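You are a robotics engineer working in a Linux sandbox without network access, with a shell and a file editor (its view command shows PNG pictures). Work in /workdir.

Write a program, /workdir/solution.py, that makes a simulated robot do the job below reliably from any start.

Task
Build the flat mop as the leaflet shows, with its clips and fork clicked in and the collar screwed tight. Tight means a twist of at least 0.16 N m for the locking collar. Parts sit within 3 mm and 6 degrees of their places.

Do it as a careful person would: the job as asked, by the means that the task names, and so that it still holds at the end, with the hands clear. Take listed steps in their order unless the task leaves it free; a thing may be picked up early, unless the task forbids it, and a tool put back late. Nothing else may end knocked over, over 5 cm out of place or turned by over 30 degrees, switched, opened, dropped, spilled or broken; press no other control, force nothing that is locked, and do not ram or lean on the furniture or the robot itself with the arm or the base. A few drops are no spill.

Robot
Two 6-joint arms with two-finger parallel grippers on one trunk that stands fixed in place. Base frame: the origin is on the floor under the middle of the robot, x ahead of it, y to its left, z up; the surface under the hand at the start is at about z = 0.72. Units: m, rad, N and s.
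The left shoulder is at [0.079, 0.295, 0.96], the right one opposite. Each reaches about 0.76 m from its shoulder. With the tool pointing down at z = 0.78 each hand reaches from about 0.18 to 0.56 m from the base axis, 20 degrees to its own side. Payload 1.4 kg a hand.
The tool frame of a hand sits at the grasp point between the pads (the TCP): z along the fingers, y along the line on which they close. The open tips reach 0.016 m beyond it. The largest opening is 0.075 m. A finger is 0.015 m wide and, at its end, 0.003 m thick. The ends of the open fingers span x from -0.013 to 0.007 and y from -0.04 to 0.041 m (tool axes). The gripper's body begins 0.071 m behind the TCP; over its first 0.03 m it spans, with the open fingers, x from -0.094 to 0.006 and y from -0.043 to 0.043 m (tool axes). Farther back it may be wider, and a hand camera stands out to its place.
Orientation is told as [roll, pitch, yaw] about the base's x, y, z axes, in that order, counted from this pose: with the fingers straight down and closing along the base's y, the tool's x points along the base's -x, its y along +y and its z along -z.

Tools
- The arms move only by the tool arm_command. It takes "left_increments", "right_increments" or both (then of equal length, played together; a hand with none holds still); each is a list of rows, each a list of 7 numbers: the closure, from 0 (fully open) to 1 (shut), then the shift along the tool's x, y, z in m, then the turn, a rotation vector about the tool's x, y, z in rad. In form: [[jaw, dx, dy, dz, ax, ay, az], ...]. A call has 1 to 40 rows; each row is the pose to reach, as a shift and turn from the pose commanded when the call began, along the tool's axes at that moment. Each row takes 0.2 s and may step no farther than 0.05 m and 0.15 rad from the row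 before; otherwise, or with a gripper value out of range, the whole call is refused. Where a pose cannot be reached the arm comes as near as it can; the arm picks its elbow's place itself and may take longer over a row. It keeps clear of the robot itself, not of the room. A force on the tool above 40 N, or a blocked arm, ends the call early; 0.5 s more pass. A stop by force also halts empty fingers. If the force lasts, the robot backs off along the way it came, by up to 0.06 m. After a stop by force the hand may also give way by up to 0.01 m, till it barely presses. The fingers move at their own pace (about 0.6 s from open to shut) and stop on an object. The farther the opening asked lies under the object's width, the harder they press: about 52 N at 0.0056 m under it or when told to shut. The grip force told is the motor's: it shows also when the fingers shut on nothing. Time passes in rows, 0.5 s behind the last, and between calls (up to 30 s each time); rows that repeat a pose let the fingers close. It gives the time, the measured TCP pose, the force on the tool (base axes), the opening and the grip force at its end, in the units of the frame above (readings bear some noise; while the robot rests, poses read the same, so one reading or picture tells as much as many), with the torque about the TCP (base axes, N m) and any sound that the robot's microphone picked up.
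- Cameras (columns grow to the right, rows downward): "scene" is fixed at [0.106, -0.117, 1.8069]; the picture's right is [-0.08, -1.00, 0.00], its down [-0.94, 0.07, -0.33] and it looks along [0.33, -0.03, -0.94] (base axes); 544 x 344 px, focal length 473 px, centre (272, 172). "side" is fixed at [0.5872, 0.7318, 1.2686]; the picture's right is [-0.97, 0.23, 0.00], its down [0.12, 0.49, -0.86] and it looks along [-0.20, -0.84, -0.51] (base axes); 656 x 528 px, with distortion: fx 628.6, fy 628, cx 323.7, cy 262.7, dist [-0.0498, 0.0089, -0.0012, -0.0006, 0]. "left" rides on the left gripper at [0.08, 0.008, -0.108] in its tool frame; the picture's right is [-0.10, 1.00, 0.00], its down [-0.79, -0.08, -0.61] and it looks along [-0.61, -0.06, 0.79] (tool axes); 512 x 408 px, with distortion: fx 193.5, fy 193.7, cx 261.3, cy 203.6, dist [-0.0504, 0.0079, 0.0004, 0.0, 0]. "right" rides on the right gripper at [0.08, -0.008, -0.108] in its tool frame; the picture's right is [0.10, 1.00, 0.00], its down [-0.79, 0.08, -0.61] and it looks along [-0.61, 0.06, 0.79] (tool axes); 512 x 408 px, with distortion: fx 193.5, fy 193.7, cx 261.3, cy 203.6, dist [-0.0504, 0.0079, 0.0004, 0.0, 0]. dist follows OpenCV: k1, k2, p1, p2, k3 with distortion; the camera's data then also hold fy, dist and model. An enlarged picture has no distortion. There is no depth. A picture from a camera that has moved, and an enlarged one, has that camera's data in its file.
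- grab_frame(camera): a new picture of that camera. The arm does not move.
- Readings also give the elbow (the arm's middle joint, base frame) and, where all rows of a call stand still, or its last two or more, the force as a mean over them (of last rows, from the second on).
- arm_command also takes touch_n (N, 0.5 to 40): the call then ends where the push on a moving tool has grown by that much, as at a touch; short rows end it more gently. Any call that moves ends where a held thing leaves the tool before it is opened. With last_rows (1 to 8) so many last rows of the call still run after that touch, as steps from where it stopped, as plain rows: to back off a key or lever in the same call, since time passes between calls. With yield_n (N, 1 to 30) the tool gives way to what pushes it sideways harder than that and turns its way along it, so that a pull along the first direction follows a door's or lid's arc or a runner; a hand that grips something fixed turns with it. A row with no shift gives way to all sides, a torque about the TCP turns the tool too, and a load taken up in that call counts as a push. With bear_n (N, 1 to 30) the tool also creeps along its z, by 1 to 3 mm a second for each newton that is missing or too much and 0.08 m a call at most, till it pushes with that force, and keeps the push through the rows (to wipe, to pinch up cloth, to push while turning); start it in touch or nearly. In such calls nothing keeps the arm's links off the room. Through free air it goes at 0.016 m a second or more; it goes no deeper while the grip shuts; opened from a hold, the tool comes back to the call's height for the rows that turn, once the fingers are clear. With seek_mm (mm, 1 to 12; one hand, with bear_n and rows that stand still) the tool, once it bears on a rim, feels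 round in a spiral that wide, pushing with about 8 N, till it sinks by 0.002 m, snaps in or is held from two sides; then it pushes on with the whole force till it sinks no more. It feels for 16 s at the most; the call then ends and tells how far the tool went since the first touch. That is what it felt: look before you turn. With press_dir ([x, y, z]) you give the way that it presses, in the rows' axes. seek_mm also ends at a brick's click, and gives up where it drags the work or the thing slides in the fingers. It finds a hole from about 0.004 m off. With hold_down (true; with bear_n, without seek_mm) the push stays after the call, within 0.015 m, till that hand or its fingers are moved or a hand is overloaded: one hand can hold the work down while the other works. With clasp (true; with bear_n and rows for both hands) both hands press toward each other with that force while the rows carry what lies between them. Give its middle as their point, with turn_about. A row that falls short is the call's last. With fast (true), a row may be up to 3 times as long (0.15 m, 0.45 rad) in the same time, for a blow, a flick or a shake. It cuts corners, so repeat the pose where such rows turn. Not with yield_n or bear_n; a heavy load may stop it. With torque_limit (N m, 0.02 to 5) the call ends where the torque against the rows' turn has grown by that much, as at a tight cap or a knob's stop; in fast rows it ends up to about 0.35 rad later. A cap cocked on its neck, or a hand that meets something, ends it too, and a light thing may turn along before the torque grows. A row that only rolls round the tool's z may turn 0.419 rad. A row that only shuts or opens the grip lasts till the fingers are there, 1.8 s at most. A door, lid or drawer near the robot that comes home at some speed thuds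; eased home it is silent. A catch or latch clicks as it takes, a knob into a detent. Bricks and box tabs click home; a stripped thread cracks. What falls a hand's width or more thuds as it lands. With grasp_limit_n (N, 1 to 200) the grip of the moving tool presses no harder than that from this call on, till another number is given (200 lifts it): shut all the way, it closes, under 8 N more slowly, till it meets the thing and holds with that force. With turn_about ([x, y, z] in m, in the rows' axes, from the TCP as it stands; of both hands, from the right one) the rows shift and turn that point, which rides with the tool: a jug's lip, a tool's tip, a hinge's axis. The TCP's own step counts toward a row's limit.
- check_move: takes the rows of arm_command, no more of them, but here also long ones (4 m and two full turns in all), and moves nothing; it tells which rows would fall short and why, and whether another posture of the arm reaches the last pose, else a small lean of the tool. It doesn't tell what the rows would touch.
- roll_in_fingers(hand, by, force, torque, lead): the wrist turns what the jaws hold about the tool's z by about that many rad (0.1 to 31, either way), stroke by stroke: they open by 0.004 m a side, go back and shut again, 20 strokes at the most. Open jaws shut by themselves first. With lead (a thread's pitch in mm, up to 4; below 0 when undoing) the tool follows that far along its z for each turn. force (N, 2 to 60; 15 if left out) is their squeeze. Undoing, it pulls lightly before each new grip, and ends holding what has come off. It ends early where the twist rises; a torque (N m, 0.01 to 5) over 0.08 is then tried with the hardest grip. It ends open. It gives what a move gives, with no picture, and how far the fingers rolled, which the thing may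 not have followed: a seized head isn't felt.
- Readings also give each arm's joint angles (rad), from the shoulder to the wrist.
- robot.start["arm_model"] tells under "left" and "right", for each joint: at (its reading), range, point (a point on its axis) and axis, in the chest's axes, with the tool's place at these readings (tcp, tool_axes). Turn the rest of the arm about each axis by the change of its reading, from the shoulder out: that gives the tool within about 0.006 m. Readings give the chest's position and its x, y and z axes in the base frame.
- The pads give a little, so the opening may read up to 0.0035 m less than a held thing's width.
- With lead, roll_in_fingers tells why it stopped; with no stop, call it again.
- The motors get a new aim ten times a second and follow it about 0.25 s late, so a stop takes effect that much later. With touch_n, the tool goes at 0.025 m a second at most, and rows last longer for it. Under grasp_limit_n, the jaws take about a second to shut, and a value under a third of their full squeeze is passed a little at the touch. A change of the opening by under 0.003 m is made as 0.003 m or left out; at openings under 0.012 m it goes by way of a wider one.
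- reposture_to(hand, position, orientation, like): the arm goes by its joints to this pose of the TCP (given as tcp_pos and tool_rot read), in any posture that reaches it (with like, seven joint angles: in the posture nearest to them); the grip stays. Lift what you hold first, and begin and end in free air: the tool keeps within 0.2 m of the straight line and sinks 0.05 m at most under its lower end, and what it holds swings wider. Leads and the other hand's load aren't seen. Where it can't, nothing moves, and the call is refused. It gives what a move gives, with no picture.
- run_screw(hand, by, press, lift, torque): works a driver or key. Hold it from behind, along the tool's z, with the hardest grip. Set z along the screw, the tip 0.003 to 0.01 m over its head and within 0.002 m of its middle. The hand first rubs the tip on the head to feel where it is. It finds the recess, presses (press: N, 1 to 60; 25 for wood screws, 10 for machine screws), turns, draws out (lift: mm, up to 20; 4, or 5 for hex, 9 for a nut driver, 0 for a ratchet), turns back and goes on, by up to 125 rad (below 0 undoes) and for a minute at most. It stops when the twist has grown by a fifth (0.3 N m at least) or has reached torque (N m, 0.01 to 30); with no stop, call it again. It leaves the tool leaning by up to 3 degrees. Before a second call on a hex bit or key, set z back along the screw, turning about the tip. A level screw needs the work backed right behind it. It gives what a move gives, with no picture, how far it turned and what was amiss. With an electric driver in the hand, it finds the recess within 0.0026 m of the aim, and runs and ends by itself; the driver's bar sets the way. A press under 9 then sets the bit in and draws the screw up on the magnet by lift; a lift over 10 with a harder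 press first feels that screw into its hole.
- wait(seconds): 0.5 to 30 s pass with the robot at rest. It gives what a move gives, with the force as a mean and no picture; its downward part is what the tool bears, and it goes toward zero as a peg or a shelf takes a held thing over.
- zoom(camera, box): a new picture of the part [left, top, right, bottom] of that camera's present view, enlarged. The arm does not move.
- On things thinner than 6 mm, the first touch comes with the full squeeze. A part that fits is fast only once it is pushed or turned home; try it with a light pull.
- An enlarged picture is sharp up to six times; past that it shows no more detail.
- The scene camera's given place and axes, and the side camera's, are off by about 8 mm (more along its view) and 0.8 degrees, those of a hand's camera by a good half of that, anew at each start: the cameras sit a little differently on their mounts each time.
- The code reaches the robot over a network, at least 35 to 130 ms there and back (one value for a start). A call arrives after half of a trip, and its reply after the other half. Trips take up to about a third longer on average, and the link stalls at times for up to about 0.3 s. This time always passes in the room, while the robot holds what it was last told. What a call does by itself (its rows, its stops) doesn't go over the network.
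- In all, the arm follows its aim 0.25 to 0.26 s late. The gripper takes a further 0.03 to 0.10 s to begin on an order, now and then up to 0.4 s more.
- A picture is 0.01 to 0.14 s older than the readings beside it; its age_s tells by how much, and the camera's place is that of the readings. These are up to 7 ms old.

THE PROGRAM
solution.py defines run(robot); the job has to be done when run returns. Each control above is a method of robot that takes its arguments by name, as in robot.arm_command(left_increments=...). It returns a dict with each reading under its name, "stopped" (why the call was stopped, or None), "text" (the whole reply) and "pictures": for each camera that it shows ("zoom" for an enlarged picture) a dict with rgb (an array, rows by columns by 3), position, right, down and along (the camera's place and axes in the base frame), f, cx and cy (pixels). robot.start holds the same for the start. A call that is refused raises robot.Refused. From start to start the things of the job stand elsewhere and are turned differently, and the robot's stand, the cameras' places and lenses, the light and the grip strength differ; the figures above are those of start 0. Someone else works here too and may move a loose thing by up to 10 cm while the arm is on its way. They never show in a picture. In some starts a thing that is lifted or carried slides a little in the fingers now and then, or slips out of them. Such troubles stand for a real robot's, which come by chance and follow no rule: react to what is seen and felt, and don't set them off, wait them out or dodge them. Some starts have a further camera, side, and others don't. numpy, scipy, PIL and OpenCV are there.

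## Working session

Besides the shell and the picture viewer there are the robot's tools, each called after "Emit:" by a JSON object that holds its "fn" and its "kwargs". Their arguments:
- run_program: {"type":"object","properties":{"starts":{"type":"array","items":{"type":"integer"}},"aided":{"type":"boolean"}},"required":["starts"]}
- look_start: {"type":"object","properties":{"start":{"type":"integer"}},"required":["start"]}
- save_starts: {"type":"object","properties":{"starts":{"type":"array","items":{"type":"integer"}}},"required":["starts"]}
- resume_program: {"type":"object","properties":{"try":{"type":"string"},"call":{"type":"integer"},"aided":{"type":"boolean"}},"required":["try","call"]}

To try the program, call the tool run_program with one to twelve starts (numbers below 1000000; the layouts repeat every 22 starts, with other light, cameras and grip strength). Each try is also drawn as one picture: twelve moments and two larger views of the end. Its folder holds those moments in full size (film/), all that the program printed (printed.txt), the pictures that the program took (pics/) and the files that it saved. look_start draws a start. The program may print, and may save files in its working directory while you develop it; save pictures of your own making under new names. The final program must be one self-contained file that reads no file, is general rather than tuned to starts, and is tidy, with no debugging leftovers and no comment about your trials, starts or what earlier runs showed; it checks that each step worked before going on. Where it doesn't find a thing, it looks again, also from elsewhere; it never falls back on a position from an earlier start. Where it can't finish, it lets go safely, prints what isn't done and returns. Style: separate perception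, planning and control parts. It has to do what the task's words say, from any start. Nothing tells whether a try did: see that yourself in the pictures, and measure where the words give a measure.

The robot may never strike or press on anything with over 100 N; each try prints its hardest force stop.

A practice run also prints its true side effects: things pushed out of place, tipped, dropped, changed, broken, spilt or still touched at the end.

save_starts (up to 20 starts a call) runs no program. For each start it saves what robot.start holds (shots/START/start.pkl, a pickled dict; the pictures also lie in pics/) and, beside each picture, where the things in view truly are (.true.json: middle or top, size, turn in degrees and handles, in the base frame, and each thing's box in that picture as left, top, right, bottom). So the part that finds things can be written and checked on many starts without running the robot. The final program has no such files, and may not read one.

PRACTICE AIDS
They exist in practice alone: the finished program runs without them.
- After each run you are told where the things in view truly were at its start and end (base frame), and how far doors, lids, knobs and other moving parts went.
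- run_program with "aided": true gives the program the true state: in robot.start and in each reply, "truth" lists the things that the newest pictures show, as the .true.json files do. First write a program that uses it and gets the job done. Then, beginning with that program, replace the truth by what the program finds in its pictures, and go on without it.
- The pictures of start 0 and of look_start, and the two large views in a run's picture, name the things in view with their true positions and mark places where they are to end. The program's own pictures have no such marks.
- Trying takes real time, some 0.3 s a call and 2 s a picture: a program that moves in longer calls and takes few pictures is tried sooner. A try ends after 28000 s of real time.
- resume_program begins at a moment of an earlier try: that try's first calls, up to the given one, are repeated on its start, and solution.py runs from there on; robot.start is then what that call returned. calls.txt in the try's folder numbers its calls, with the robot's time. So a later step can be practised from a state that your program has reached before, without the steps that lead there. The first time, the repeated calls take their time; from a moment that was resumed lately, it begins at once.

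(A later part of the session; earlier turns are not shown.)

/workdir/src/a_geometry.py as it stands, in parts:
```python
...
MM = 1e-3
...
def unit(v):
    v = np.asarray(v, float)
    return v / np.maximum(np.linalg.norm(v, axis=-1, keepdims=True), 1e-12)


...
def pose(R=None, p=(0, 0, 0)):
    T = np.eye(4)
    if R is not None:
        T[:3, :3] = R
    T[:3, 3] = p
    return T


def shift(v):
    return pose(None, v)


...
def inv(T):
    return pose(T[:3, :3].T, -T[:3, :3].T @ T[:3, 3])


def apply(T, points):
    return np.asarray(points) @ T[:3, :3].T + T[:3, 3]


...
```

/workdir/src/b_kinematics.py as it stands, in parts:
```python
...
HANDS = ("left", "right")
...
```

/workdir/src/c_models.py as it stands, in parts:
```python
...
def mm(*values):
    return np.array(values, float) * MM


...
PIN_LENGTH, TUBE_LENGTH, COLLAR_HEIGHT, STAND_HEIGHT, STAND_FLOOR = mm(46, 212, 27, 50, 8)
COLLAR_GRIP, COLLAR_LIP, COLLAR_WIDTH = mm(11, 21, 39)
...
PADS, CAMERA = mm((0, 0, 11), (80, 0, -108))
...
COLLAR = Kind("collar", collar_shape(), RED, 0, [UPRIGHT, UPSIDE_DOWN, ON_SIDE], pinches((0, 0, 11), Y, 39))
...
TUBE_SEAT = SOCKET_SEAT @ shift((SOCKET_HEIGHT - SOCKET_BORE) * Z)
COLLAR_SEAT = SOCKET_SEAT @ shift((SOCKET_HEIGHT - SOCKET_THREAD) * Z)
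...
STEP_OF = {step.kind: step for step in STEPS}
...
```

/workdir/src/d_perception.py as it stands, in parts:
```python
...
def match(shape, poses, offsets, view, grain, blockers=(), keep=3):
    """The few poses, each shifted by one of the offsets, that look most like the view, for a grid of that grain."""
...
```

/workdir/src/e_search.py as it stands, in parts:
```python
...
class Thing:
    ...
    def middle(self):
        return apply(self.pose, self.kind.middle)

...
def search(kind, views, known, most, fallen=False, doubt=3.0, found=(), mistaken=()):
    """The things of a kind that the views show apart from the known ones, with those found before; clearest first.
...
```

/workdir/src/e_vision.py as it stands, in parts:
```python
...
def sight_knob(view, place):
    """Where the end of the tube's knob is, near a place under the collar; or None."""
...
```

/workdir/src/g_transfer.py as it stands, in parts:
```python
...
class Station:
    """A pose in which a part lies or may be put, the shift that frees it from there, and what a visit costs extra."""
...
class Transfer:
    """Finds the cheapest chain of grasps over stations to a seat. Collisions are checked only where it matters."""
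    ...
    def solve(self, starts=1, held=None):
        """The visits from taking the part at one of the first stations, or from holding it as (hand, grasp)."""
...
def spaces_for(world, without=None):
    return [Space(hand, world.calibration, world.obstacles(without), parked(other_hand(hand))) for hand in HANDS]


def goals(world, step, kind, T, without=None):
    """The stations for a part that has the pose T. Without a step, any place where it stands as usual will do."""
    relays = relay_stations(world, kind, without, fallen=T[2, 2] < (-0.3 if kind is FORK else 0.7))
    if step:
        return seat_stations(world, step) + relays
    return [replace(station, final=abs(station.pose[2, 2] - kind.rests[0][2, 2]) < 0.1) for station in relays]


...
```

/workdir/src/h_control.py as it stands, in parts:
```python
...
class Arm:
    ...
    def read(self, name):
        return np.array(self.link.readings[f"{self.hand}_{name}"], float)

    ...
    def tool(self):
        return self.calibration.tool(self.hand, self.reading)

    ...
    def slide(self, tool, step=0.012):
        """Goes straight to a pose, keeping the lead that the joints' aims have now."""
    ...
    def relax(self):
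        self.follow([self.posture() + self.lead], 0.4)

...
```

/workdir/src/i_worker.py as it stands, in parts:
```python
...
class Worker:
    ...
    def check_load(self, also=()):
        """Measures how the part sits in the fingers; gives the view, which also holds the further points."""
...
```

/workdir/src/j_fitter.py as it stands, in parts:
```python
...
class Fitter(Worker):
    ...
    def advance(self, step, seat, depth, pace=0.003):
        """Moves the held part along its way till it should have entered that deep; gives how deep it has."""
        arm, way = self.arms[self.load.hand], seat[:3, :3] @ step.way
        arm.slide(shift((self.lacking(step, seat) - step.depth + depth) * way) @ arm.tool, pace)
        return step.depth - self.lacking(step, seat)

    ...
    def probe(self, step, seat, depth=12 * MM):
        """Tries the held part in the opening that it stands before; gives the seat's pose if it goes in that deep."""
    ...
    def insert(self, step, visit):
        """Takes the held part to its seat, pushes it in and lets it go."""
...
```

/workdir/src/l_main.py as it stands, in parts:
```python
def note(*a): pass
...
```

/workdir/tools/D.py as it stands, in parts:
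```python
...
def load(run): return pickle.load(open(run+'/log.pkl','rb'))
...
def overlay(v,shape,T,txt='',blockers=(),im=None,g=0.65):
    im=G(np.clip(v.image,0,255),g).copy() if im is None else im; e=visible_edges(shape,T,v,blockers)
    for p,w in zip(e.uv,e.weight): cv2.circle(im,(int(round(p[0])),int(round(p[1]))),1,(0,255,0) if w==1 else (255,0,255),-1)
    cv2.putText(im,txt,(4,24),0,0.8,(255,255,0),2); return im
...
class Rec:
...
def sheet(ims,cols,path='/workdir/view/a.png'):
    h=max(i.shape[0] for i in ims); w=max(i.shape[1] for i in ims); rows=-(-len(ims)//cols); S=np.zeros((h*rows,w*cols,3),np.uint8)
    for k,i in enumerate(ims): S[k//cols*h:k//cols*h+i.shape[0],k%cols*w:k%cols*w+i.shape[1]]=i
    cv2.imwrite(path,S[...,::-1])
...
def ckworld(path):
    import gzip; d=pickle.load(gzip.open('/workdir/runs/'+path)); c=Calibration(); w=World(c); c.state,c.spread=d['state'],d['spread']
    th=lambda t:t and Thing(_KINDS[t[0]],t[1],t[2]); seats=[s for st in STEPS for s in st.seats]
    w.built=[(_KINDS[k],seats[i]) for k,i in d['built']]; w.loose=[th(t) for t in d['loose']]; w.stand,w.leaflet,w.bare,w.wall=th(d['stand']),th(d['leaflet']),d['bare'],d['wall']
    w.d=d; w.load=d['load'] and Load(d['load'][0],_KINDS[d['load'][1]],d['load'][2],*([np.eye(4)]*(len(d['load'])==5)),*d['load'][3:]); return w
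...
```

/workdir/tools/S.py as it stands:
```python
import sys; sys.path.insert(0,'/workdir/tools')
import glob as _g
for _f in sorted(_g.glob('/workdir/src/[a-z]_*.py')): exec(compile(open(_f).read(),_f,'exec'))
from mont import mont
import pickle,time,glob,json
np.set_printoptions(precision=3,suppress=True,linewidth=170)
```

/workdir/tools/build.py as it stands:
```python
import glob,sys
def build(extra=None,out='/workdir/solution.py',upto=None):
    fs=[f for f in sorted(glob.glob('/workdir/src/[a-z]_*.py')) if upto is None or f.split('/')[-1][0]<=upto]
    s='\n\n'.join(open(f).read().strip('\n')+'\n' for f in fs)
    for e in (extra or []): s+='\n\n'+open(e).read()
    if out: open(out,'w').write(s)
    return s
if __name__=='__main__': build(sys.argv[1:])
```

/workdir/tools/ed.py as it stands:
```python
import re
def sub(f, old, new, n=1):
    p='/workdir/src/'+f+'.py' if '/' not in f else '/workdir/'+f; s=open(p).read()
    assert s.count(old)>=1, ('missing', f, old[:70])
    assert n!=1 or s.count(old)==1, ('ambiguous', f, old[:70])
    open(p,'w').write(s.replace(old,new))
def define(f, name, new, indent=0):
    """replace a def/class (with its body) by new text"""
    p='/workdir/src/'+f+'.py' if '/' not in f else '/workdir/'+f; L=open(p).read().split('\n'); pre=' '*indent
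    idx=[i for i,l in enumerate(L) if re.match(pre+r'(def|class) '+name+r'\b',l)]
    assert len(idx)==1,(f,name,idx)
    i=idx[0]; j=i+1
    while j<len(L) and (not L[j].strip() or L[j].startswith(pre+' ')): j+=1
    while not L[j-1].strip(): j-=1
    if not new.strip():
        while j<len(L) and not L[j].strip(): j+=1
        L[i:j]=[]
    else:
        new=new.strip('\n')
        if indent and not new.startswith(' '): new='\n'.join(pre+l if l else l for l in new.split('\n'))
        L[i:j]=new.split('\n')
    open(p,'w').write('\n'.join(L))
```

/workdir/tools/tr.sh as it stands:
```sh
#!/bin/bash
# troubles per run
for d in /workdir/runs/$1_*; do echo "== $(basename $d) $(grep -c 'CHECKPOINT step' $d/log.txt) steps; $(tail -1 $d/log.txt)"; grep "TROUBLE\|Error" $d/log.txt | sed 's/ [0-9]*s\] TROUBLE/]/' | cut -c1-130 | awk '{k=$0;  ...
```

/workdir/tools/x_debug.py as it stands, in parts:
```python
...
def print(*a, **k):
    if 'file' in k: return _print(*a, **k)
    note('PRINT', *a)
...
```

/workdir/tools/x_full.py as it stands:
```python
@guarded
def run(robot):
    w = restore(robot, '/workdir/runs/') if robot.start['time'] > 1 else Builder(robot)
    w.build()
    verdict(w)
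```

```bash
cd /workdir; tools/tr.sh 069; for r in runs/069_*; do echo "$r: $(awk '/The pin is on/{f=1} f' $r/log.txt | grep -E 'IN tube|FOOT|hop|nudged| line |The tube is on' | awk '/The tube is on/{exit} {print}' | cut -c1-70 | sed 's/IN tube entered/IN/; s/of 12.0*//; s/\[[0-9]* [0-9]*s\]//' | tr '\n' ';' | cut -c1-520)"; done; grep -h "twist of" runs/069_*/log.txt
```

```text
== 069_start21 9 steps; [914 86s] END

== 069_start29 9 steps; [823 70s] END

== 069_start61 11 steps; [1175 105s] END
[230] the fork is not where it was 
[683] the collar does not go in 
== 069_start65 11 steps; [1036 106s] END
[60] the clip is not where it was 
[530] the collar is not where it was 
== 069_start67 9 steps; [859 79s] END

== 069_start72 9 steps; [870 68s] END

== 069_start78 10 steps; [953 105s] END
[74] the fingers missed the clip 
== 069_start83 11 steps; [921 94s] END
[215] the fork is not where it was 
[413] the collar is not where it was 
runs/069_start21:  line 0 [ 3.12 -0.98  6.89] [-0.27 -0.2  -0.  ]; line 1 [-0.31 -0.21 -1.19] [0.04 0.14 0.  ]; IN 10.822  [ 0.4 -0.   0.9]; FOOT [ 0.06 -0.97 29.2 ];
runs/069_start29:  line 0 [-1.33 -2.42  6.82] [ 0.37  0.41 -0.  ]; line 1 [-0.15  0.23 -1.02] [ 0.37 -0.32 -0.  ]; IN 11.209  [ 0.5 -0.2 -0.4]; FOOT [ 0.42  0.14 28.76];
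runs/069_start61:  line 0 [ 2.67 -3.    4.56] [-0.33  0.03 -0.  ]; line 1 [ 0.29  0.33 -0.05] [0.11 0.08 0.  ]; IN 11.295  [ 0.9 -0.1  0.5]; FOOT [-0.32 -0.39 28.74];
runs/069_start65:  line 0 [3.54 0.87 7.9 ] [-0.11 -0.05 -0.  ]; line 1 [ 0.52  0.64 -0.6 ] [ 0.15 -0.12 -0.  ]; line 2 [ 0.27 -0.04  0.04] [ 0.13 -0.07 -0.  ]; IN 11.587  [0.9 0.3 0.4]; FOOT [-0.16  0.16 28.43];
runs/069_start67:  line 0 [4.58 1.78 7.12] [-0.13 -0.09  0.  ]; line 1 [ 0.85 -0.91  0.2 ] [ 0.2  -0.04 -0.  ]; line 2 [-0.77  0.62 -0.05] [-0.34 -0.16  0.  ]; line 3 [-0.43  0.81 -3.09] [ 0.68 -0.23 -0.  ]; line 4 [-0.21 -0.59 -0.46] [-0.18  0.27  0.  ]; IN 12.930  [ 0.2 -0.3 -1.1]; FOOT [-0.85  0.28 27.12];
runs/069_start72:  line 0 [4.2  1.75 6.65] [-0.04  0.09  0.  ]; line 1 [ 0.07 -0.9   0.52] [-0.08  0.29  0.  ]; line 2 [0.23 0.63 0.95] [-0.2   0.15  0.  ]; IN 13.701  [-0.4 -0.7  0.7]; FOOT [ 0.02  1.8  26.3 ];
runs/069_start78:  line 0 [ 0.22 -1.57  4.36] [0.78 0.37 0.  ]; line 1 [ 0.19 -0.23  0.16] [0.03 0.33 0.  ]; IN 13.306  [-0.7 -0.7 -0. ]; FOOT [ 0.17 -0.02 26.7 ];
runs/069_start83:  line 0 [ 1.69 -2.87  6.32] [-0.37  0.14  0.  ]; line 1 [ 0.29 -0.2  -0.12] [-0.12  0.2   0.  ]; IN 12.076  [ 0.9 -0.3 -0.1]; FOOT [-0.21 -0.33 27.99];
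[838 75s] PRINT The collar has taken a twist of 0.25 N m.
[789 64s] PRINT The collar has taken a twist of 0.24 N m.
[1114 96s] PRINT The collar has taken a twist of 0.24 N m.
[970 98s] PRINT The collar has taken a twist of 0.24 N m.
[828 73s] PRINT The collar has taken a twist of 0.23 N m.
[836 64s] PRINT The collar has taken a twist of 0.23 N m.
[904 98s] PRINT The collar has taken a twist of 0.24 N m.
[852 85s] PRINT The collar has taken a twist of 0.23 N m.
```

```bash
cd /workdir && awk '/The tube is on/{f=1} f' runs/069_start61/log.txt | grep -vE 'settle|lead|fused|slid\?|CALL|plate 0' | awk '/The collar is on/{exit} {print}' | cut -c1-170 | head -120
```

```text
[476 59s] PRINT The tube is on.
[476 59s] CHECKPOINT step 8
[476 63s] plan r25,r26,r63,r63 at [ 0.34 -0.28  0.74]  spare 164
[477 63s]   cmd right 1 {} F [ 0.7  1.5 -0.8] T [-0.02 -0.02  0.  ] w 58.5 | 
[480 65s]   thing 0.95 0.96 n150 collar err [4.5 2.6 0.2] true [0.333, -0.279, 0.733] yaw -98.0 tilt 0 yaw -4.9
[482 65s] pick miss [ 0.01 -0.87 -0.37]
[483 65s] pick miss [-1.69  1.05  0.04]
[484 65s] pick miss [0.04 1.29 0.61]
[485 65s]   cmd right 1 {} F [ 0.1 -0.7  1.5] T [-0.02 -0.01  0.04] w 37.6 | 
[487 65s]   load 0.90 0.95 n127 [ 0.11  0.04  0.1   0.09 -0.11 -0.03] err [ 4.6  2.  -0.1] true [0.33, -0.278, 0.761] yaw -98.0 tilt 0
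[487 69s] plan r26,r63,r63 at [ 0.61 -0.18  0.79]  spare 38
[489 69s]   load 0.67 0.88 n128 [-0.65  0.16  2.22 -0.11 -0.05  0.05] err [7.7 2.2 0.2] true [0.604, -0.18, 0.804] yaw 179.0 tilt 0
[491 69s] down [ 0.32 -0.28 -0.12] [-1.8 -1.4 -2.9]
[493 69s]   cmd right 1 {} F [-3.3 -0.3 -0.1] T [ 0.03 -0.03  0.  ] w 55.5 | 
[495 69s]   thing 0.91 0.94 n148 collar err [5.8 2.4 2.1] true [0.605, -0.179, 0.783] yaw 179.0 tilt 0 yaw 6.2
[495 73s] plan r64,r63 at [ 0.6  -0.17  0.79]  spare 139
[496 73s]   cmd right 1 {} F [ 1.1  0.  -0.6] T [0.01 0.   0.02] w 59.7 | 
[499 73s]   thing 0.97 0.98 n63 collar err [5.1 1.4 1.5] true [0.605, -0.179, 0.783] yaw 179.0 tilt 0 yaw 10.4
[503 73s] pick miss [ 2.47 -0.35  0.83]
[504 73s] pick miss [-4.16  0.85 -1.06]
[505 73s] pick miss [ 1.62 -0.33  0.95]
[506 73s]   cmd right 1 {} F [-2.2 -0.8  0.6] T [0.02 0.03 0.01] w 37.2 | 
[508 73s]   load 0.61 0.94 n72 [-0.49 -0.07  0.42  0.   -0.03  0.  ] err [5.7 2.6 1.9] true [0.604, -0.18, 0.808] yaw 179.0 tilt 0
[508 73s] plan r63 at [ 0.36 -0.07  0.82]  spare 202
[508 73s] CHECKPOINT holding
[512 74s]   load 0.82 0.97 n70 [-0.81  0.08  1.07  0.   -0.3  -0.01] err [ 5.1  2.2 -0.1] true [0.328, -0.084, 1.015] yaw -56.0 tilt 1
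[513 74s]   tube 1.00 0.96 n64 [-0.27  0.36  0.12]
[519 74s] IN collar entered 11.886 of 14.000 [-0.7  0.1  0.5]
[520 74s]   load 0.67 0.96 n58 [-1.    0.17  1.31  0.07 -0.26 -0.14] err [4.2 3.2 1. ] true [0.357, -0.063, 0.995] yaw -57.0 tilt 1
[520 74s]   knob None
[521 74s] IN collar entered 26.484 of 28.000 [ 0.1 -0.3 -0.7]
[522 74s]   load 0.82 0.96 n51 [-3.85  0.24  3.77  0.05 -2.54 -0.07] err [3.7 6.6 1.7] true [0.358, -0.064, 0.981] yaw -57.0 tilt 1
[522 74s]   knob [-1.89  4.    4.31]
[524 75s]   load 0.91 0.97 n51 [-0.25  0.07  0.22  0.04 -0.19 -0.1 ] err [3.1 8.1 1.9] true [0.358, -0.062, 0.979] yaw -57.0 tilt 1
[524 75s]   knob None
[526 75s]   load 0.88 0.96 n50 [-0.16 -0.04  0.16  0.02 -0.11 -0.02] err [2.8 7.7 2.4] true [0.357, -0.06, 0.97] yaw -57.0 tilt 0
[526 75s]   knob [ 0.1  -4.96 13.99]
[528 75s]   load 0.90 0.95 n51 [-0.18  0.13  0.17 -0.   -0.09 -0.02] err [3.9 6.3 2.1] true [0.355, -0.062, 0.969] yaw -57.0 tilt 1
[528 75s]   knob [ 2.14 -2.41 15.21]
[530 75s]   load 0.91 0.97 n52 [ 0.09 -0.09 -0.12  0.01 -0.07 -0.01] err [4.4 5.7 1.8] true [0.356, -0.066, 0.967] yaw -57.0 tilt 1
[530 75s]   knob [ 0.79  0.22 18.32]
[532 75s]   load 0.86 0.97 n52 [-0.04  0.05  0.03  0.04 -0.09 -0.09] err [4.4 6.2 1.3] true [0.357, -0.066, 0.967] yaw -57.0 tilt 1
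[532 75s]   knob [-0.21  0.35 18.75]
[533 75s] IN collar entered 41.013 of 53.000 [ 0.1 -0.5 -2. ]
[534 75s]   nudged 41.501 [-0.4 -0.  -4.4]
[537 75s]   load 0.90 0.97 n51 [-0.17 -0.    0.15  0.01 -0.17 -0.01] err [4.2 7.  2.2] true [0.357, -0.065, 0.966] yaw -56.0 tilt 1
[537 75s]   knob [-0.39 -0.35 18.38]
[538 75s] IN collar entered 40.512 of 53.000 [-1.3  0.2 -3.4]
[539 75s]   nudged 40.953 [-2.  -0.5 -4.2]
[542 76s]   load 0.90 0.97 n50 [-0.19 -0.02  0.14  0.03 -0.14 -0.06] err [3.7 6.6 1.8] true [0.358, -0.062, 0.967] yaw -56.0 tilt 4
[542 76s]   knob [-0.42 -2.92 17.6 ]
[544 76s]   load 0.88 0.96 n51 [-0.31  0.06  0.25  0.04 -0.18 -0.09] err [3.5 6.6 2. ] true [0.358, -0.065, 0.967] yaw -56.0 tilt 4
[544 76s]   knob [-0.59  0.73 17.72]
[546 76s]   load 0.89 0.97 n51 [-0.27  0.02  0.24  0.07 -0.19 -0.13] err [3.5 6.7 2. ] true [0.358, -0.065, 0.967] yaw -56.0 tilt 4
[546 76s]   knob [-0.48  0.33 17.56]
[547 76s] IN collar entered 40.069 of 53.000 [-1.6 -0.  -4. ]
[548 76s]   nudged 40.695 [-0.3  0.3 -3.1]
[551 76s]   load 0.96 0.96 n51 [-0.36  0.05  0.31  0.04 -0.14 -0.09] err [3.7 5.8 2.9] true [0.356, -0.061, 0.967] yaw -56.0 tilt 6
[551 76s]   knob [ 2.19 -4.02 16.9 ]
[553 76s]   load 0.88 0.96 n51 [-0.3   0.08  0.26  0.06 -0.16 -0.13] err [3.6 5.7 2.1] true [0.358, -0.064, 0.97] yaw -56.0 tilt 6
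[553 76s]   knob [ 0.44 -1.25 14.48]
[555 77s]   load 0.91 0.96 n51 [-0.3   0.03  0.24  0.07 -0.16 -0.12] err [3.8 5.7 2. ] true [0.358, -0.065, 0.97] yaw -56.0 tilt 6
[555 77s]   knob [ 0.02 -0.13 14.39]
[556 77s] IN collar entered 39.792 of 53.000 [ 0.3  0.2 -2.9]
[557 77s]   nudged 40.377 [-0.   0.3 -2.3]
[563 77s]   load 0.86 0.96 n70 [ 2.69 -0.08 -2.49  0.12  0.85 -0.22] err [4.8 2.3 0.3] true [0.389, -0.055, 1.013] yaw -56.0 tilt 4
[564 77s]   tube 0.96 0.94 n79 [ 0.04  0.16 -0.04]
[570 77s] IN collar entered 11.851 of 14.000 [ 0.3 -0.2 -1.1]
[571 77s]   load 0.84 0.97 n55 [-0.25 -0.02  0.22  0.01 -0.14 -0.03] err [4.2 7.3 1.6] true [0.357, -0.064, 0.996] yaw -57.0 tilt 2
[571 77s]   knob None
[572 77s] IN collar entered 28.210 of 28.000 [ 0.2  0.6 -0.9]
[573 77s]   load 0.85 0.96 n51 [-0.3   0.02  0.26 -0.01 -0.09  0.01] err [3.9 7.  1.8] true [0.357, -0.064, 0.978] yaw -57.0 tilt 2
[573 77s]   knob None
[575 77s]   load 0.87 0.97 n51 [-0.21 -0.    0.15 -0.   -0.17  0.02] err [3.7 7.3 2.2] true [0.357, -0.064, 0.968] yaw -57.0 tilt 2
[575 78s]   knob [-0.01 -0.83 16.99]
[577 78s]   load 0.94 0.97 n52 [-0.31  0.06  0.25  0.09 -0.12 -0.17] err [4.5 6.3 2.1] true [0.356, -0.064, 0.967] yaw -57.0 tilt 2
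[577 78s]   knob [ 0.89 -0.21 18.21]
[579 78s]   load 0.88 0.98 n51 [-0.22 -0.06  0.17 -0.03 -0.16  0.07] err [4.3 6.8 2. ] true [0.357, -0.065, 0.966] yaw -57.0 tilt 2
[579 78s]   knob [ 0.06 -0.1  19.25]
[580 78s] IN collar entered 41.410 of 53.000 [-0.4 -0.4 -2.9]
[581 78s]   nudged 41.749 [ 2.1 -1.1 -3.1]
[584 78s]   load 0.85 0.94 n50 [-0.25  0.12  0.19  0.01 -0.11 -0.05] err [3.8 6.3 2.4] true [0.358, -0.062, 0.968] yaw -56.0 tilt 1
[584 78s]   knob [-0.57 -2.81 16.87]
[586 78s]   load 0.84 0.95 n51 [-0.29  0.06  0.25  0.01 -0.09 -0.03] err [4.5 6.  2.1] true [0.357, -0.064, 0.968] yaw -57.0 tilt 0
[586 78s]   knob [-0.19 -0.17 17.24]
[587 78s] IN collar entered 41.256 of 53.000 [-0.9 -0.6 -2.9]
[588 78s]   nudged 41.628 [-1.4 -0.7 -3.1]
[591 78s]   load 0.82 0.97 n50 [-0.36 -0.01  0.28  0.1  -0.1  -0.18] err [3.2 7.6 2.4] true [0.358, -0.062, 0.967] yaw -56.0 tilt 2
[591 79s]   knob [-0.62 -2.86 17.96]
[593 79s]   load 0.93 0.97 n51 [-0.3   0.01  0.21  0.03 -0.17 -0.05] err [4.4 5.7 1.9] true [0.356, -0.062, 0.968] yaw -56.0 tilt 2
[593 79s]   knob [ 0.63 -0.96 16.69]
[595 79s]   load 0.88 0.97 n51 [-0.38 -0.    0.3   0.04 -0.11 -0.07] err [3.7 6.3 1.9] true [0.357, -0.064, 0.968] yaw -56.0 tilt 2
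[595 79s]   knob [ 0.6   0.31 16.71]
[597 79s]   load 0.90 0.97 n51 [-0.33 -0.03  0.26  0.06 -0.17 -0.11] err [4.  6.6 1.9] true [0.357, -0.065, 0.968] yaw -56.0 tilt 2
[597 79s]   knob [ 0.47  1.26 16.73]
[599 79s] IN collar entered 40.688 of 53.000 [-1.1 -0.  -3.6]
[600 79s]   nudged 40.772 [-1.9  0.6 -4.4]
[603 79s]   load 0.81 0.97 n50 [-0.48  0.04  0.4   0.02 -0.2  -0.05] err [4.  6.6 2.8] true [0.359, -0.061, 0.968] yaw -56.0 tilt 4
[603 79s]   knob [-1.66 -2.67 15.89]
[605 79s]   load 0.84 0.97 n50 [-0.53  0.02  0.43  0.05 -0.22 -0.09] err [4.  6.6 2.2] true [0.359, -0.063, 0.968] yaw -56.0 tilt 4
[605 79s]   knob [-1.43 -1.6  16.93]
[607 80s]   load 0.89 0.97 n51 [-0.41  0.06  0.34  0.09 -0.13 -0.18] err [3.8 6.6 2.7] true [0.358, -0.064, 0.967] yaw -56.0 tilt 4
[607 80s]   knob [-0.58  0.25 17.1 ]
[609 80s]   load 0.89 0.96 n51 [-0.27  0.06  0.18  0.04 -0.15 -0.08] err [4.2 6.1 2.7] true [0.357, -0.064, 0.967] yaw -56.0 tilt 4
[609 80s]   knob None
[610 80s] IN collar entered 41.369 of 53.000 [-0.7 -0.4 -3.7]
[611 80s]   nudged 41.921 [-0.  -0.2 -2.9]
[617 80s]   load 0.85 0.97 n71 [ 2.63 -0.01 -2.49  0.06  0.86 -0.11] err [5.2 3.4 0.2] true [0.388, -0.058, 1.012] yaw -57.0 tilt 4
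[618 80s]   tube 0.98 0.95 n77 [-0.04  0.07 -0.09]
[624 80s] IN collar entered 10.703 of 14.000 [-0.2 -0.2 -0.3]
[625 80s]   load 0.81 0.97 n53 [-0.38  0.04  0.3   0.01 -0.15 -0.03] err [3.9 6.6 1.5] true [0.358, -0.062, 0.997] yaw -57.0 tilt 2
[625 80s]   knob None
[626 80s] IN collar entered 28.959 of 28.000 [ 0.2 -0.1 -0.9]
[627 80s]   load 0.86 0.97 n51 [-0.3  -0.02  0.2  -0.03 -0.16  0.06] err [4.  6.9 1.8] true [0.357, -0.063, 0.977] yaw -57.0 tilt 2
[627 80s]   knob [-0.11 -4.69  8.19]
[629 81s]   load 0.88 0.96 n52 [-0.21  0.02  0.11  0.01 -0.13 -0.01] err [4.3 6.  2.2] true [0.357, -0.066, 0.975] yaw -57.0 tilt 2
[629 81s]   knob [ 3.13 -2.96  9.31]
[631 81s]   load 0.82 0.96 n52 [-0.25  0.07  0.18  0.01 -0.11 -0.02] err [3.9 6.6 1.7] true [0.358, -0.07, 0.975] yaw -57.0 tilt 2
[631 81s]   knob [ 3.39 -2.49  9.88]
[633 81s]   load 0.89 0.97 n52 [-0.44  0.07  0.33  0.03 -0.19 -0.07] err [4.5 6.6 2.2] true [0.361, -0.072, 0.975] yaw -57.0 tilt 2
```

```bash
cd /workdir && grep -E '^\[(512|520|522|524|563|571) ' runs/069_start61/log.txt | cut -c1-170; cat > /tmp/t10.py <<'EOF'
from D import *
ims=[]
for n in (512,520,522,526):
    r=Rec(f'/workdir/runs/069_start61/rec/{n}_load.pkl')
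    if n==512: first=r.result
    for P in (first,r.result):
        ims.append(overlay(r.view,COLLAR.shape,r.tool@P,str(n),r.blockers))
sheet(ims,4)
EOF
tools/py /tmp/t10.py
```

```text
[512 74s]    slid? 0.803 0.866 [-1.7   0.1   2.04] -0.514
[512 74s]   load 0.82 0.97 n70 [-0.81  0.08  1.07  0.   -0.3  -0.01] err [ 5.1  2.2 -0.1] true [0.328, -0.084, 1.015] yaw -56.0 tilt 1
[520 74s]    slid? 0.652 0.750 [-2.64 -0.26  3.06] -0.426
[520 74s]   load 0.67 0.96 n58 [-1.    0.17  1.31  0.07 -0.26 -0.14] err [4.2 3.2 1. ] true [0.357, -0.063, 0.995] yaw -57.0 tilt 1
[520 74s]   knob None
[522 74s]    slid? 0.606 0.803 [-3.85  0.24  3.77] -2.540
[522 74s]   load 0.82 0.96 n51 [-3.85  0.24  3.77  0.05 -2.54 -0.07] err [3.7 6.6 1.7] true [0.358, -0.064, 0.981] yaw -57.0 tilt 1
[522 74s]   knob [-1.89  4.    4.31]
[524 75s]    slid? 0.895 0.887 [-0.3   0.11  0.27] -0.458
[524 75s]   load 0.91 0.97 n51 [-0.25  0.07  0.22  0.04 -0.19 -0.1 ] err [3.1 8.1 1.9] true [0.358, -0.062, 0.979] yaw -57.0 tilt 1
[524 75s]   knob None
[563 77s]    slid? 0.837 0.843 [ 2.24 -0.05 -2.1 ] 1.723
[563 77s]   load 0.86 0.96 n70 [ 2.69 -0.08 -2.49  0.12  0.85 -0.22] err [4.8 2.3 0.3] true [0.389, -0.055, 1.013] yaw -56.0 tilt 4
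[571 77s]    slid? 0.821 0.842 [-0.21 -0.03  0.14] -0.462
[571 77s]   load 0.84 0.97 n55 [-0.25 -0.02  0.22  0.01 -0.14 -0.03] err [4.2 7.3 1.6] true [0.357, -0.064, 0.996] yaw -57.0 tilt 2
[571 77s]   knob None
```

View /workdir/view/a.png

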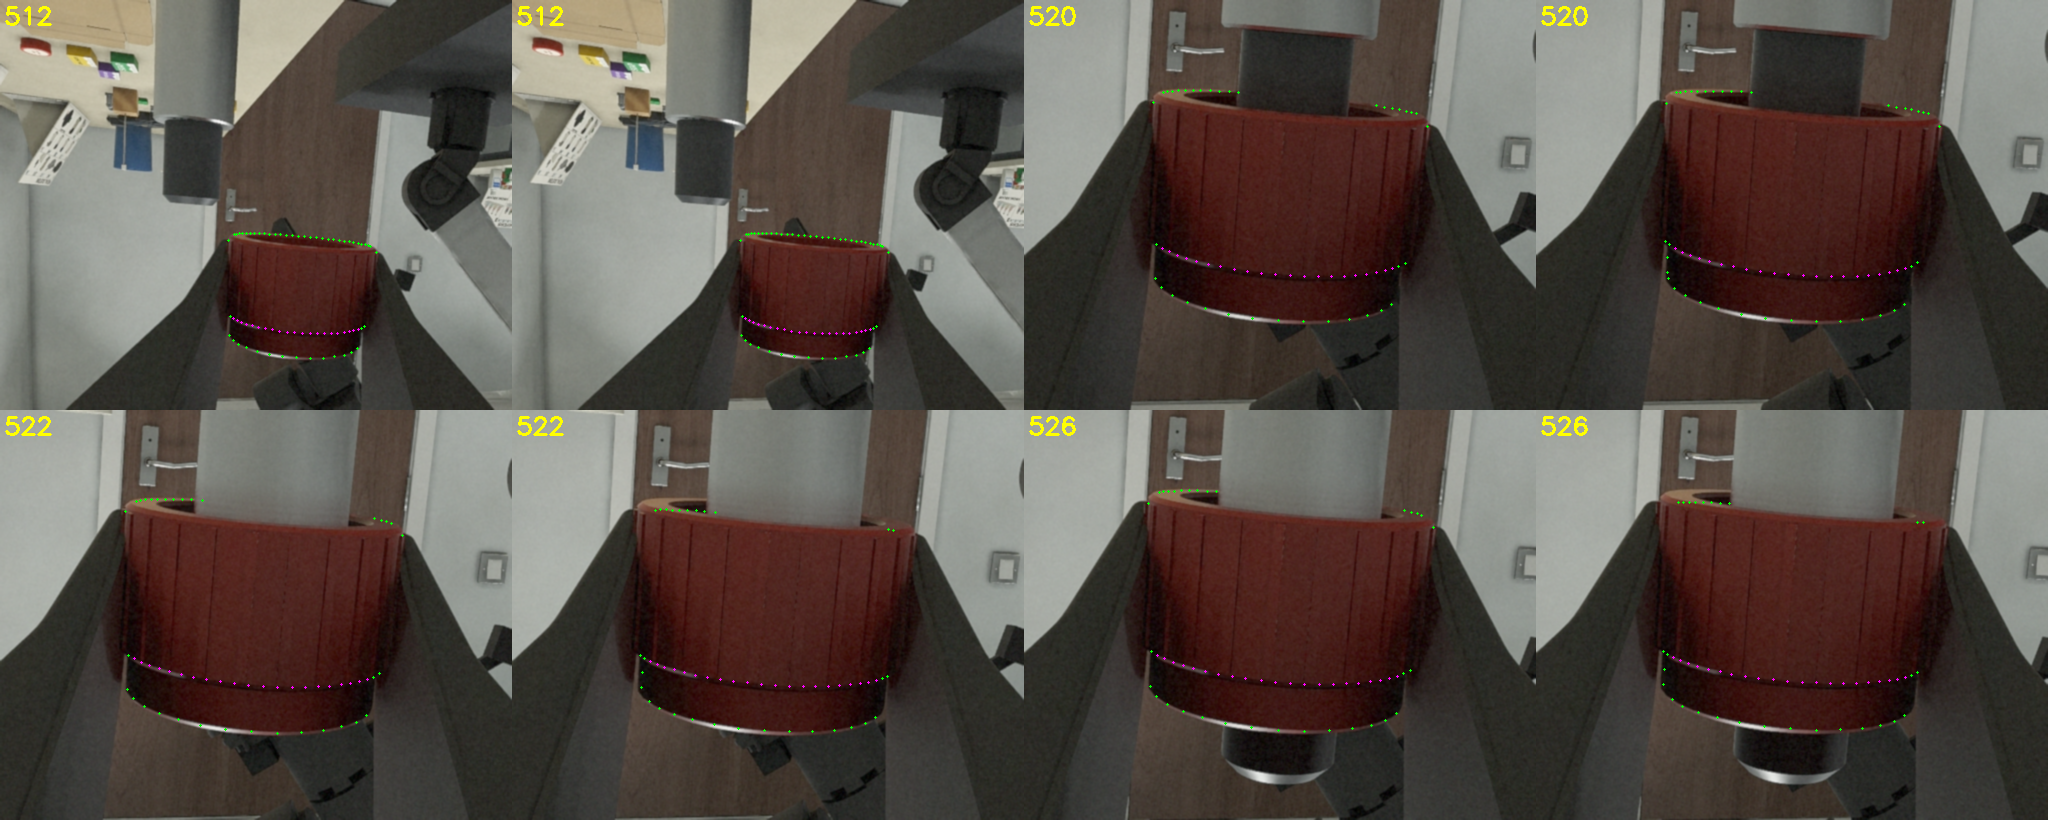

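```bash
cd /workdir && cat > /tmp/t11.py <<'EOF'
from D import *
import re
for run in sorted(glob.glob('/workdir/runs/06[0-9]_*')):
    if not os.path.exists(run+'/log.txt'): continue
    L=open(run+'/log.txt').read().split('\n')
    ins=[(int(re.match(r'\[(\d+)',l)[1]),l) for l in L if 'IN collar' in l]
    if not ins: continue
    out=[]
    for n,l in ins:
        if 'of 14' in l:
            fs=[f for f in glob.glob(run+'/rec/*_load.pkl') if int(os.path.basename(f).split('_')[0])<n]
            f=max(fs,key=lambda f:int(os.path.basename(f).split('_')[0])); r=pickle.load(open(f,'rb'))
            P=r['result'] if r['result'] is not None else r['pose']
            cam=apply(inv(P),CAMERA)-COLLAR_LIP*Z
            out.append('| sight %.0f tilt %.0f'%(np.degrees(np.arccos(unit(cam)[2])),np.degrees(np.arctan2(P[0,2],-P[2,2]))))
        if 'of 53' in l: out.append(re.search(r'entered (\S+)',l)[1][:2])
    print(os.path.basename(run),' '.join(out))
EOF
tools/py /tmp/t11.py
```

```text
060_start45 | sight 16 tilt 49 53
060_start46 | sight 16 tilt 49 51
060_start47 | sight 15 tilt 49 53
060_start48 | sight 16 tilt 49 49
060_start49 | sight 16 tilt 49 50
060_start50 | sight 16 tilt 49 50
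060_start51 | sight 16 tilt 49 53
060_start52 | sight 16 tilt 48 53
061_start53 | sight 16 tilt 49 51
061_start54 | sight 16 tilt 49 45
061_start55 | sight 15 tilt 49 50
061_start56 | sight 16 tilt 48 51
061_start57 | sight 15 tilt 48 51
061_start58 | sight 15 tilt 49 40 40
061_start59 | sight 16 tilt 49 42 41 51
061_start60 | sight 16 tilt 49 41 40 42 45
061_start61 | sight 101 tilt -63 51
061_start62 | sight 16 tilt 49 51
061_start63 | sight 16 tilt 49 52
062_start66 | sight 16 tilt 49 52
062_start67 | sight 15 tilt 48 40 39 49
062_start68 | sight 16 tilt 49 51
062_start69 | sight 16 tilt 49 52
062_start70 | sight 16 tilt 49 51
062_start71 | sight 17 tilt 49 50
062_start72 | sight 15 tilt 48 50
062_start73 | sight 16 tilt 49 50
062_start74 | sight 16 tilt 49 49
062_start75 | sight 5 tilt 38 50
063_start76 | sight 16 tilt 49 50
063_start77 | sight 16 tilt 49 42
063_start78 | sight 15 tilt 48 41 40 40 45
063_start79 | sight 15 tilt 49 52
063_start80 | sight 16 tilt 49 51
063_start81 | sight 15 tilt 49 52
063_start82 | sight 16 tilt 49 41 49
063_start83 | sight 16 tilt 49 52
063_start84 | sight 16 tilt 49 53
063_start85 | sight 16 tilt 49 40 40 48
066_start92 | sight 16 tilt 49 53
066_start95 | sight 15 tilt 49 51
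069_start21 | sight 15 tilt 49 52
069_start29 | sight 15 tilt 49 52
069_start61 | sight 102 tilt -63 41 40 40 39 | sight 100 tilt -62 41 41 40 41 | sight 100 tilt -62 40 40 40 40 | sight 100 tilt -61 40 39 40 49
069_start65 | sight 15 tilt 48 52
069_start67 | sight 16 tilt 49 50
069_start72 | sight 16 tilt 48 50
069_start78 | sight 16 tilt 49 40 39 49
069_start83 | sight 100 tilt -62 41 41 48
```

```bash
cd /workdir && ls runs/069_start61/ck_* | tr '\n' ' '; grep -E "plan " runs/069_start61/log.txt | tail -8; cat > /tmp/t12.py <<'EOF'
from D import *
w=ckworld('069_start61/ck_476.pkl')
thing=[t for t in w.loose if t.kind is COLLAR][0]; step=STEP_OF[COLLAR]
st=[Station(thing.pose,thing.out)]+goals(w,step,COLLAR,thing.pose,thing)
tr=Transfer(COLLAR,st,spaces_for(w,thing),COLLAR.grasps)
tilts=np.array([np.degrees(np.arctan2(inv(g.tool)[0,2],-inv(g.tool)[2,2])) for g in COLLAR.grasps])
c0=tr.cost.copy()
res=tr.solve(1)
print([(v.hand,v.pose[:3,3].round(3),tilts[[g is v.grasp for g in COLLAR.grasps]].round()) for v in res])
for h in (0,1):
    for s in (0,1):
        print(HANDS[h],'station',s,st[s].pose[:3,3].round(3),' '.join('%.0f:%.1f/%.1f'%(t,a,b) for t,a,b in zip(tilts,c0[h,s].min(0),tr.cost[h,s].min(0)) if np.isfinite(a)))
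EOF
tools/py /tmp/t12.py
```

```text
runs/069_start61/ck_054.pkl runs/069_start61/ck_066.pkl runs/069_start61/ck_085.pkl runs/069_start61/ck_097.pkl runs/069_start61/ck_1119.pkl runs/069_start61/ck_124.pkl runs/069_start61/ck_137.pkl runs/069_start61/ck_189.pkl runs/069_start61/ck_204.pkl runs/069_start61/ck_225.pkl runs/069_start61/ck_230.pkl runs/069_start61/ck_243.pkl runs/069_start61/ck_258.pkl runs/069_start61/ck_275.pkl runs/069_start61/ck_291.pkl runs/069_start61/ck_308.pkl runs/069_start61/ck_341.pkl runs/069_start61/ck_442.pkl runs/069_start61/ck_457.pkl runs/069_start61/ck_476.pkl runs/069_start61/ck_508.pkl runs/069_start61/ck_683.pkl runs/069_start61/ck_698.pkl runs/069_start61/ck_754.pkl [341 46s] plan l-3 at [ 0.37 -0.02  0.77]  spare 108
[442 56s] plan r-48,r-48 at [ 0.61 -0.17  0.84]  spare 28
[457 57s] plan r-48 at [ 0.36 -0.06  0.89]  spare 152
[476 63s] plan r25,r26,r63,r63 at [ 0.34 -0.28  0.74]  spare 164
[487 69s] plan r26,r63,r63 at [ 0.61 -0.18  0.79]  spare 38
[495 73s] plan r64,r63 at [ 0.6  -0.17  0.79]  spare 139
[508 73s] plan r63 at [ 0.36 -0.07  0.82]  spare 202
[698 86s] plan r60 at [ 0.36 -0.07  0.82]  spare 109
[('right', array([ 0.339, -0.278,  0.72 ]), array([-26.])), ('right', array([ 0.612, -0.177,  0.77 ]), array([-26.])), ('right', array([ 0.612, -0.177,  0.77 ]), array([-64.])), ('right', array([ 0.359, -0.06 ,  0.804]), array([-64.]))]
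left station 0 [ 0.339 -0.278  0.72 ] -53:1.4/inf -49:1.3/inf -45:1.1/2.0 -41:1.1/1.4 -38:3.8/4.0
left station 1 [ 0.359 -0.06   0.804] -83:5.3/5.3 -79:5.0/5.0 -75:4.6/4.6 -71:4.3/4.3 -68:4.0/4.0 -64:3.7/3.7 -60:3.4/3.4 -56:3.1/3.1 -53:2.8/inf -49:2.4/inf -45:2.1/inf -41:1.8/inf -38:1.5/inf -34:1.2/inf -30:1.0/inf -26:0.8/inf -23:0.9/inf -19:6.2/inf 19:0.8/inf 22:0.6/inf 26:0.7/inf 30:0.7/inf 34:0.8/inf 38:0.9/inf 41:1.1/1.1 45:1.2/1.2 49:1.5/1.5 52:1.7/1.7 56:1.9/1.9 60:2.2/2.2 64:2.5/2.5 68:2.8/2.8 71:3.1/3.1 75:3.5/3.5 79:4.1/4.1
right station 0 [ 0.339 -0.278  0.72 ] -53:1.4/2.0 -49:1.2/1.5 -45:1.0/1.4 -41:0.9/1.2 -38:0.7/0.9 -34:0.6/0.9 -30:0.5/0.7 -26:0.3/0.5 -23:0.2/0.3 -19:0.1/0.2 -15:0.1/0.1 -11:0.0/0.0 -7:0.0/0.0 -4:0.0/0.0 -0:0.0/0.0 4:0.0/0.0 7:0.0/0.0 11:0.0/0.0 15:0.1/0.1 19:0.1/0.1 22:0.1/0.2 26:0.2/0.2 30:0.3/0.3 34:0.3/0.4 38:0.4/0.6 41:0.5/0.8
right station 1 [ 0.359 -0.06   0.804] -83:5.6/5.6 -79:5.0/5.0 -75:4.6/4.6 -71:4.3/4.3 -68:4.0/4.2 -64:3.7/3.9 -60:3.4/inf -56:3.1/inf -53:2.8/inf -49:2.4/inf -45:2.1/inf -41:1.8/inf -38:1.5/inf -34:1.2/inf -30:1.0/inf -26:0.7/inf -23:0.5/inf -19:0.3/inf -15:0.2/inf -11:0.4/inf 11:0.5/inf 15:0.4/inf 19:0.4/inf 22:0.4/inf 26:0.5/inf 30:0.6/inf 34:0.7/inf 38:0.9/inf 41:1.0/inf 45:1.2/inf 49:1.4/1.7 52:1.7/1.7 56:1.9/1.9 60:2.2/2.2 64:2.5/2.5 68:2.8/2.8 71:3.1/3.1 75:3.4/3.4 79:3.9/3.9 83:4.4/4.4
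```

```bash
cd /workdir && cat > /tmp/e3.py <<'EOF'
import sys; sys.path.insert(0,'/workdir/tools')
from ed import sub, define
define('j_fitter','centre_collar','''
    def centre_collar(self, seat, tolerance, guess):
        """Moves the collar aside till the tube's knob, seen through it, is in its middle.

        A camera that looks from the side can't tell how far off they are; that way, the tool goes to a guessed place.
        """
        arm, height = self.arms[self.load.hand], apply(seat @ inv(COLLAR_SEAT) @ TUBE_SEAT, TUBE_LENGTH * Z)[2]
        for _ in range(4):
            view = self.check_load()
            lip = apply(arm.tool @ self.load.pose, COLLAR_LIP * Z)
            knob = sight_knob(view, np.r_[lip[:2], height])
            miss, blind = 0 * Z if knob is None else (knob - lip) * (1, 1, 0), blind_way(arm.tool)
            miss += blind * (blind @ (guess - apply(arm.tool, PADS) - miss))
            note("  knob", None if knob is None else (knob - lip) * 1000, miss * 1000)
            if np.linalg.norm(miss) < tolerance:
                return
            arm.slide(shift(miss) @ arm.tool)
''',4)
define('j_fitter','probe_collar','''
    def probe_collar(self, step, seat):
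        """Lowers the collar over the knob and then over the tube's shoulder, on which its lip may land."""
        arm = self.arms[self.load.hand]
        start = apply(arm.tool, PADS)
        for depth in mm(14, 28):
            if self.probe(step, seat, depth) is None:
                return None
            self.centre_collar(seat, 1.2 * MM, start)
        for hop in mm(0, 2.5, -2.5, 4.5, -4.5):
            self.advance(step, seat, 37 * MM)
            self.centre_collar(seat, 0.6 * MM, start + hop * blind_way(arm.tool))
            if self.probe(step, seat, 53 * MM) is not None:
                return seat
            arm.relax()
        return None
''',4)
sub('e_vision','''def table_patch(xs, ys):''','''def blind_way(tool):
    """The level way in which a hand's camera looks at the fingertips; nought if it looks down on them."""
    sight = tool[:3, :3] @ unit(PADS - CAMERA)
    return unit(sight * (1, 1, 0)) if abs(sight[2]) < 0.6 else 0 * Z


def table_patch(xs, ys):''')
EOF
python /tmp/e3.py; cat tools/mkm.sh; ls runs/069_start83/ck_* runs/061_start61/ck_* runs/054_start39/ck_*| tr '\n' ' '; grep -H "CHECKPOINT holding" runs/069_start83/log.txt runs/061_start61/log.txt | tail -30 | cut -c1-80 | tail -12; grep "CHECKPOINT holding" runs/069_start83/log.txt | tail -1
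```

```text
#!/bin/bash
# tools/mkm.sh 'stmt' RUN/ck_NNN.pkl ...  -> debug build that picks the checkpoint by the robot's time
cd /workdir; stmt="$1"; shift
python - "$stmt" "$@" <<'P'
import sys
d={}
for c in sys.argv[2:]:
    run,n=c.split('/')[0],int(c[-7:-4])
    t=[float(l.split()[1]) for l in open(f'/workdir/runs/{run}/calls.txt') if l.split()[0]==str(n)][0]; d[t]=c
open('tools/x_full.py','w').write(f'''@guarded
def run(robot):
    d = {d!r}
    w = restore(robot, '/workdir/runs/' + d[min(d, key=lambda t: abs(t - robot.start['time']))])
    {sys.argv[1]}
    verdict(w)
''')
print(d)
P
python tools/build.py tools/x_debug.py tools/x_full.py
runs/054_start39/ck_062.pkl runs/054_start39/ck_075.pkl runs/054_start39/ck_109.pkl runs/054_start39/ck_122.pkl runs/054_start39/ck_184.pkl runs/054_start39/ck_198.pkl runs/054_start39/ck_219.pkl runs/054_start39/ck_232.pkl runs/054_start39/ck_278.pkl runs/054_start39/ck_290.pkl runs/054_start39/ck_310.pkl runs/054_start39/ck_325.pkl runs/054_start39/ck_342.pkl runs/054_start39/ck_377.pkl runs/054_start39/ck_424.pkl runs/054_start39/ck_436.pkl runs/054_start39/ck_472.pkl runs/054_start39/ck_507.pkl runs/054_start39/ck_520.pkl runs/054_start39/ck_533.pkl runs/054_start39/ck_565.pkl runs/054_start39/ck_943.pkl runs/061_start61/ck_054.pkl runs/061_start61/ck_067.pkl runs/061_start61/ck_117.pkl runs/061_start61/ck_128.pkl runs/061_start61/ck_156.pkl runs/061_start61/ck_170.pkl runs/061_start61/ck_189.pkl runs/061_start61/ck_202.pkl runs/061_start61/ck_228.pkl runs/061_start61/ck_266.pkl runs/061_start61/ck_298.pkl runs/061_start61/ck_323.pkl runs/061_start61/ck_356.pkl runs/061_start61/ck_389.pkl runs/061_start61/ck_478.pkl runs/061_start61/ck_492.pkl runs/061_start61/ck_511.pkl runs/061_start61/ck_543.pkl runs/061_start61/ck_570.pkl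 runs/061_start61/ck_920.pkl runs/069_start83/ck_054.pkl runs/069_start83/ck_066.pkl runs/069_start83/ck_082.pkl runs/069_start83/ck_095.pkl runs/069_start83/ck_140.pkl runs/069_start83/ck_152.pkl runs/069_start83/ck_178.pkl runs/069_start83/ck_191.pkl runs/069_start83/ck_209.pkl runs/069_start83/ck_215.pkl runs/069_start83/ck_228.pkl runs/069_start83/ck_239.pkl runs/069_start83/ck_256.pkl runs/069_start83/ck_273.pkl runs/069_start83/ck_291.pkl runs/069_start83/ck_328.pkl runs/069_start83/ck_378.pkl runs/069_start83/ck_391.pkl runs/069_start83/ck_409.pkl runs/069_start83/ck_413.pkl runs/069_start83/ck_426.pkl runs/069_start83/ck_459.pkl runs/069_start83/ck_497.pkl runs/069_start83/ck_857.pkl runs/069_start83/log.txt:[328 46s] CHECKPOINT holding
runs/069_start83/log.txt:[391 53s] CHECKPOINT holding
runs/069_start83/log.txt:[459 76s] CHECKPOINT holding
runs/061_start61/log.txt:[67 18s] CHECKPOINT holding
runs/061_start61/log.txt:[128 21s] CHECKPOINT holding
runs/061_start61/log.txt:[170 24s] CHECKPOINT holding
runs/061_start61/log.txt:[202 27s] CHECKPOINT holding
runs/061_start61/log.txt:[266 32s] CHECKPOINT holding
runs/061_start61/log.txt:[323 37s] CHECKPOINT holding
runs/061_start61/log.txt:[389 44s] CHECKPOINT holding
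runs/061_start61/log.txt:[492 55s] CHECKPOINT holding
runs/061_start61/log.txt:[543 71s] CHECKPOINT holding
[459 76s] CHECKPOINT holding
```

```bash
cd /workdir && tools/mkm.sh 'until(w, 9)' 069_start61/ck_508.pkl 069_start83/ck_459.pkl 061_start61/ck_543.pkl; sed -n '/^def until/,/^def /p' tools/x_debug.py
```

```text
{834.4: '069_start61/ck_508.pkl', 771.9: '069_start83/ck_459.pkl', 896.4: '061_start61/ck_543.pkl'}
def until(w, n):
    inner = w.proceed
    def proceed():
        if len(w.world.built) >= n and w.last and w.last.secured: w.park(*HANDS); w.done = True
        else: inner()
    w.proceed = proceed; w.build()
def as_fitted(w, kind, k=0, n=None):
```

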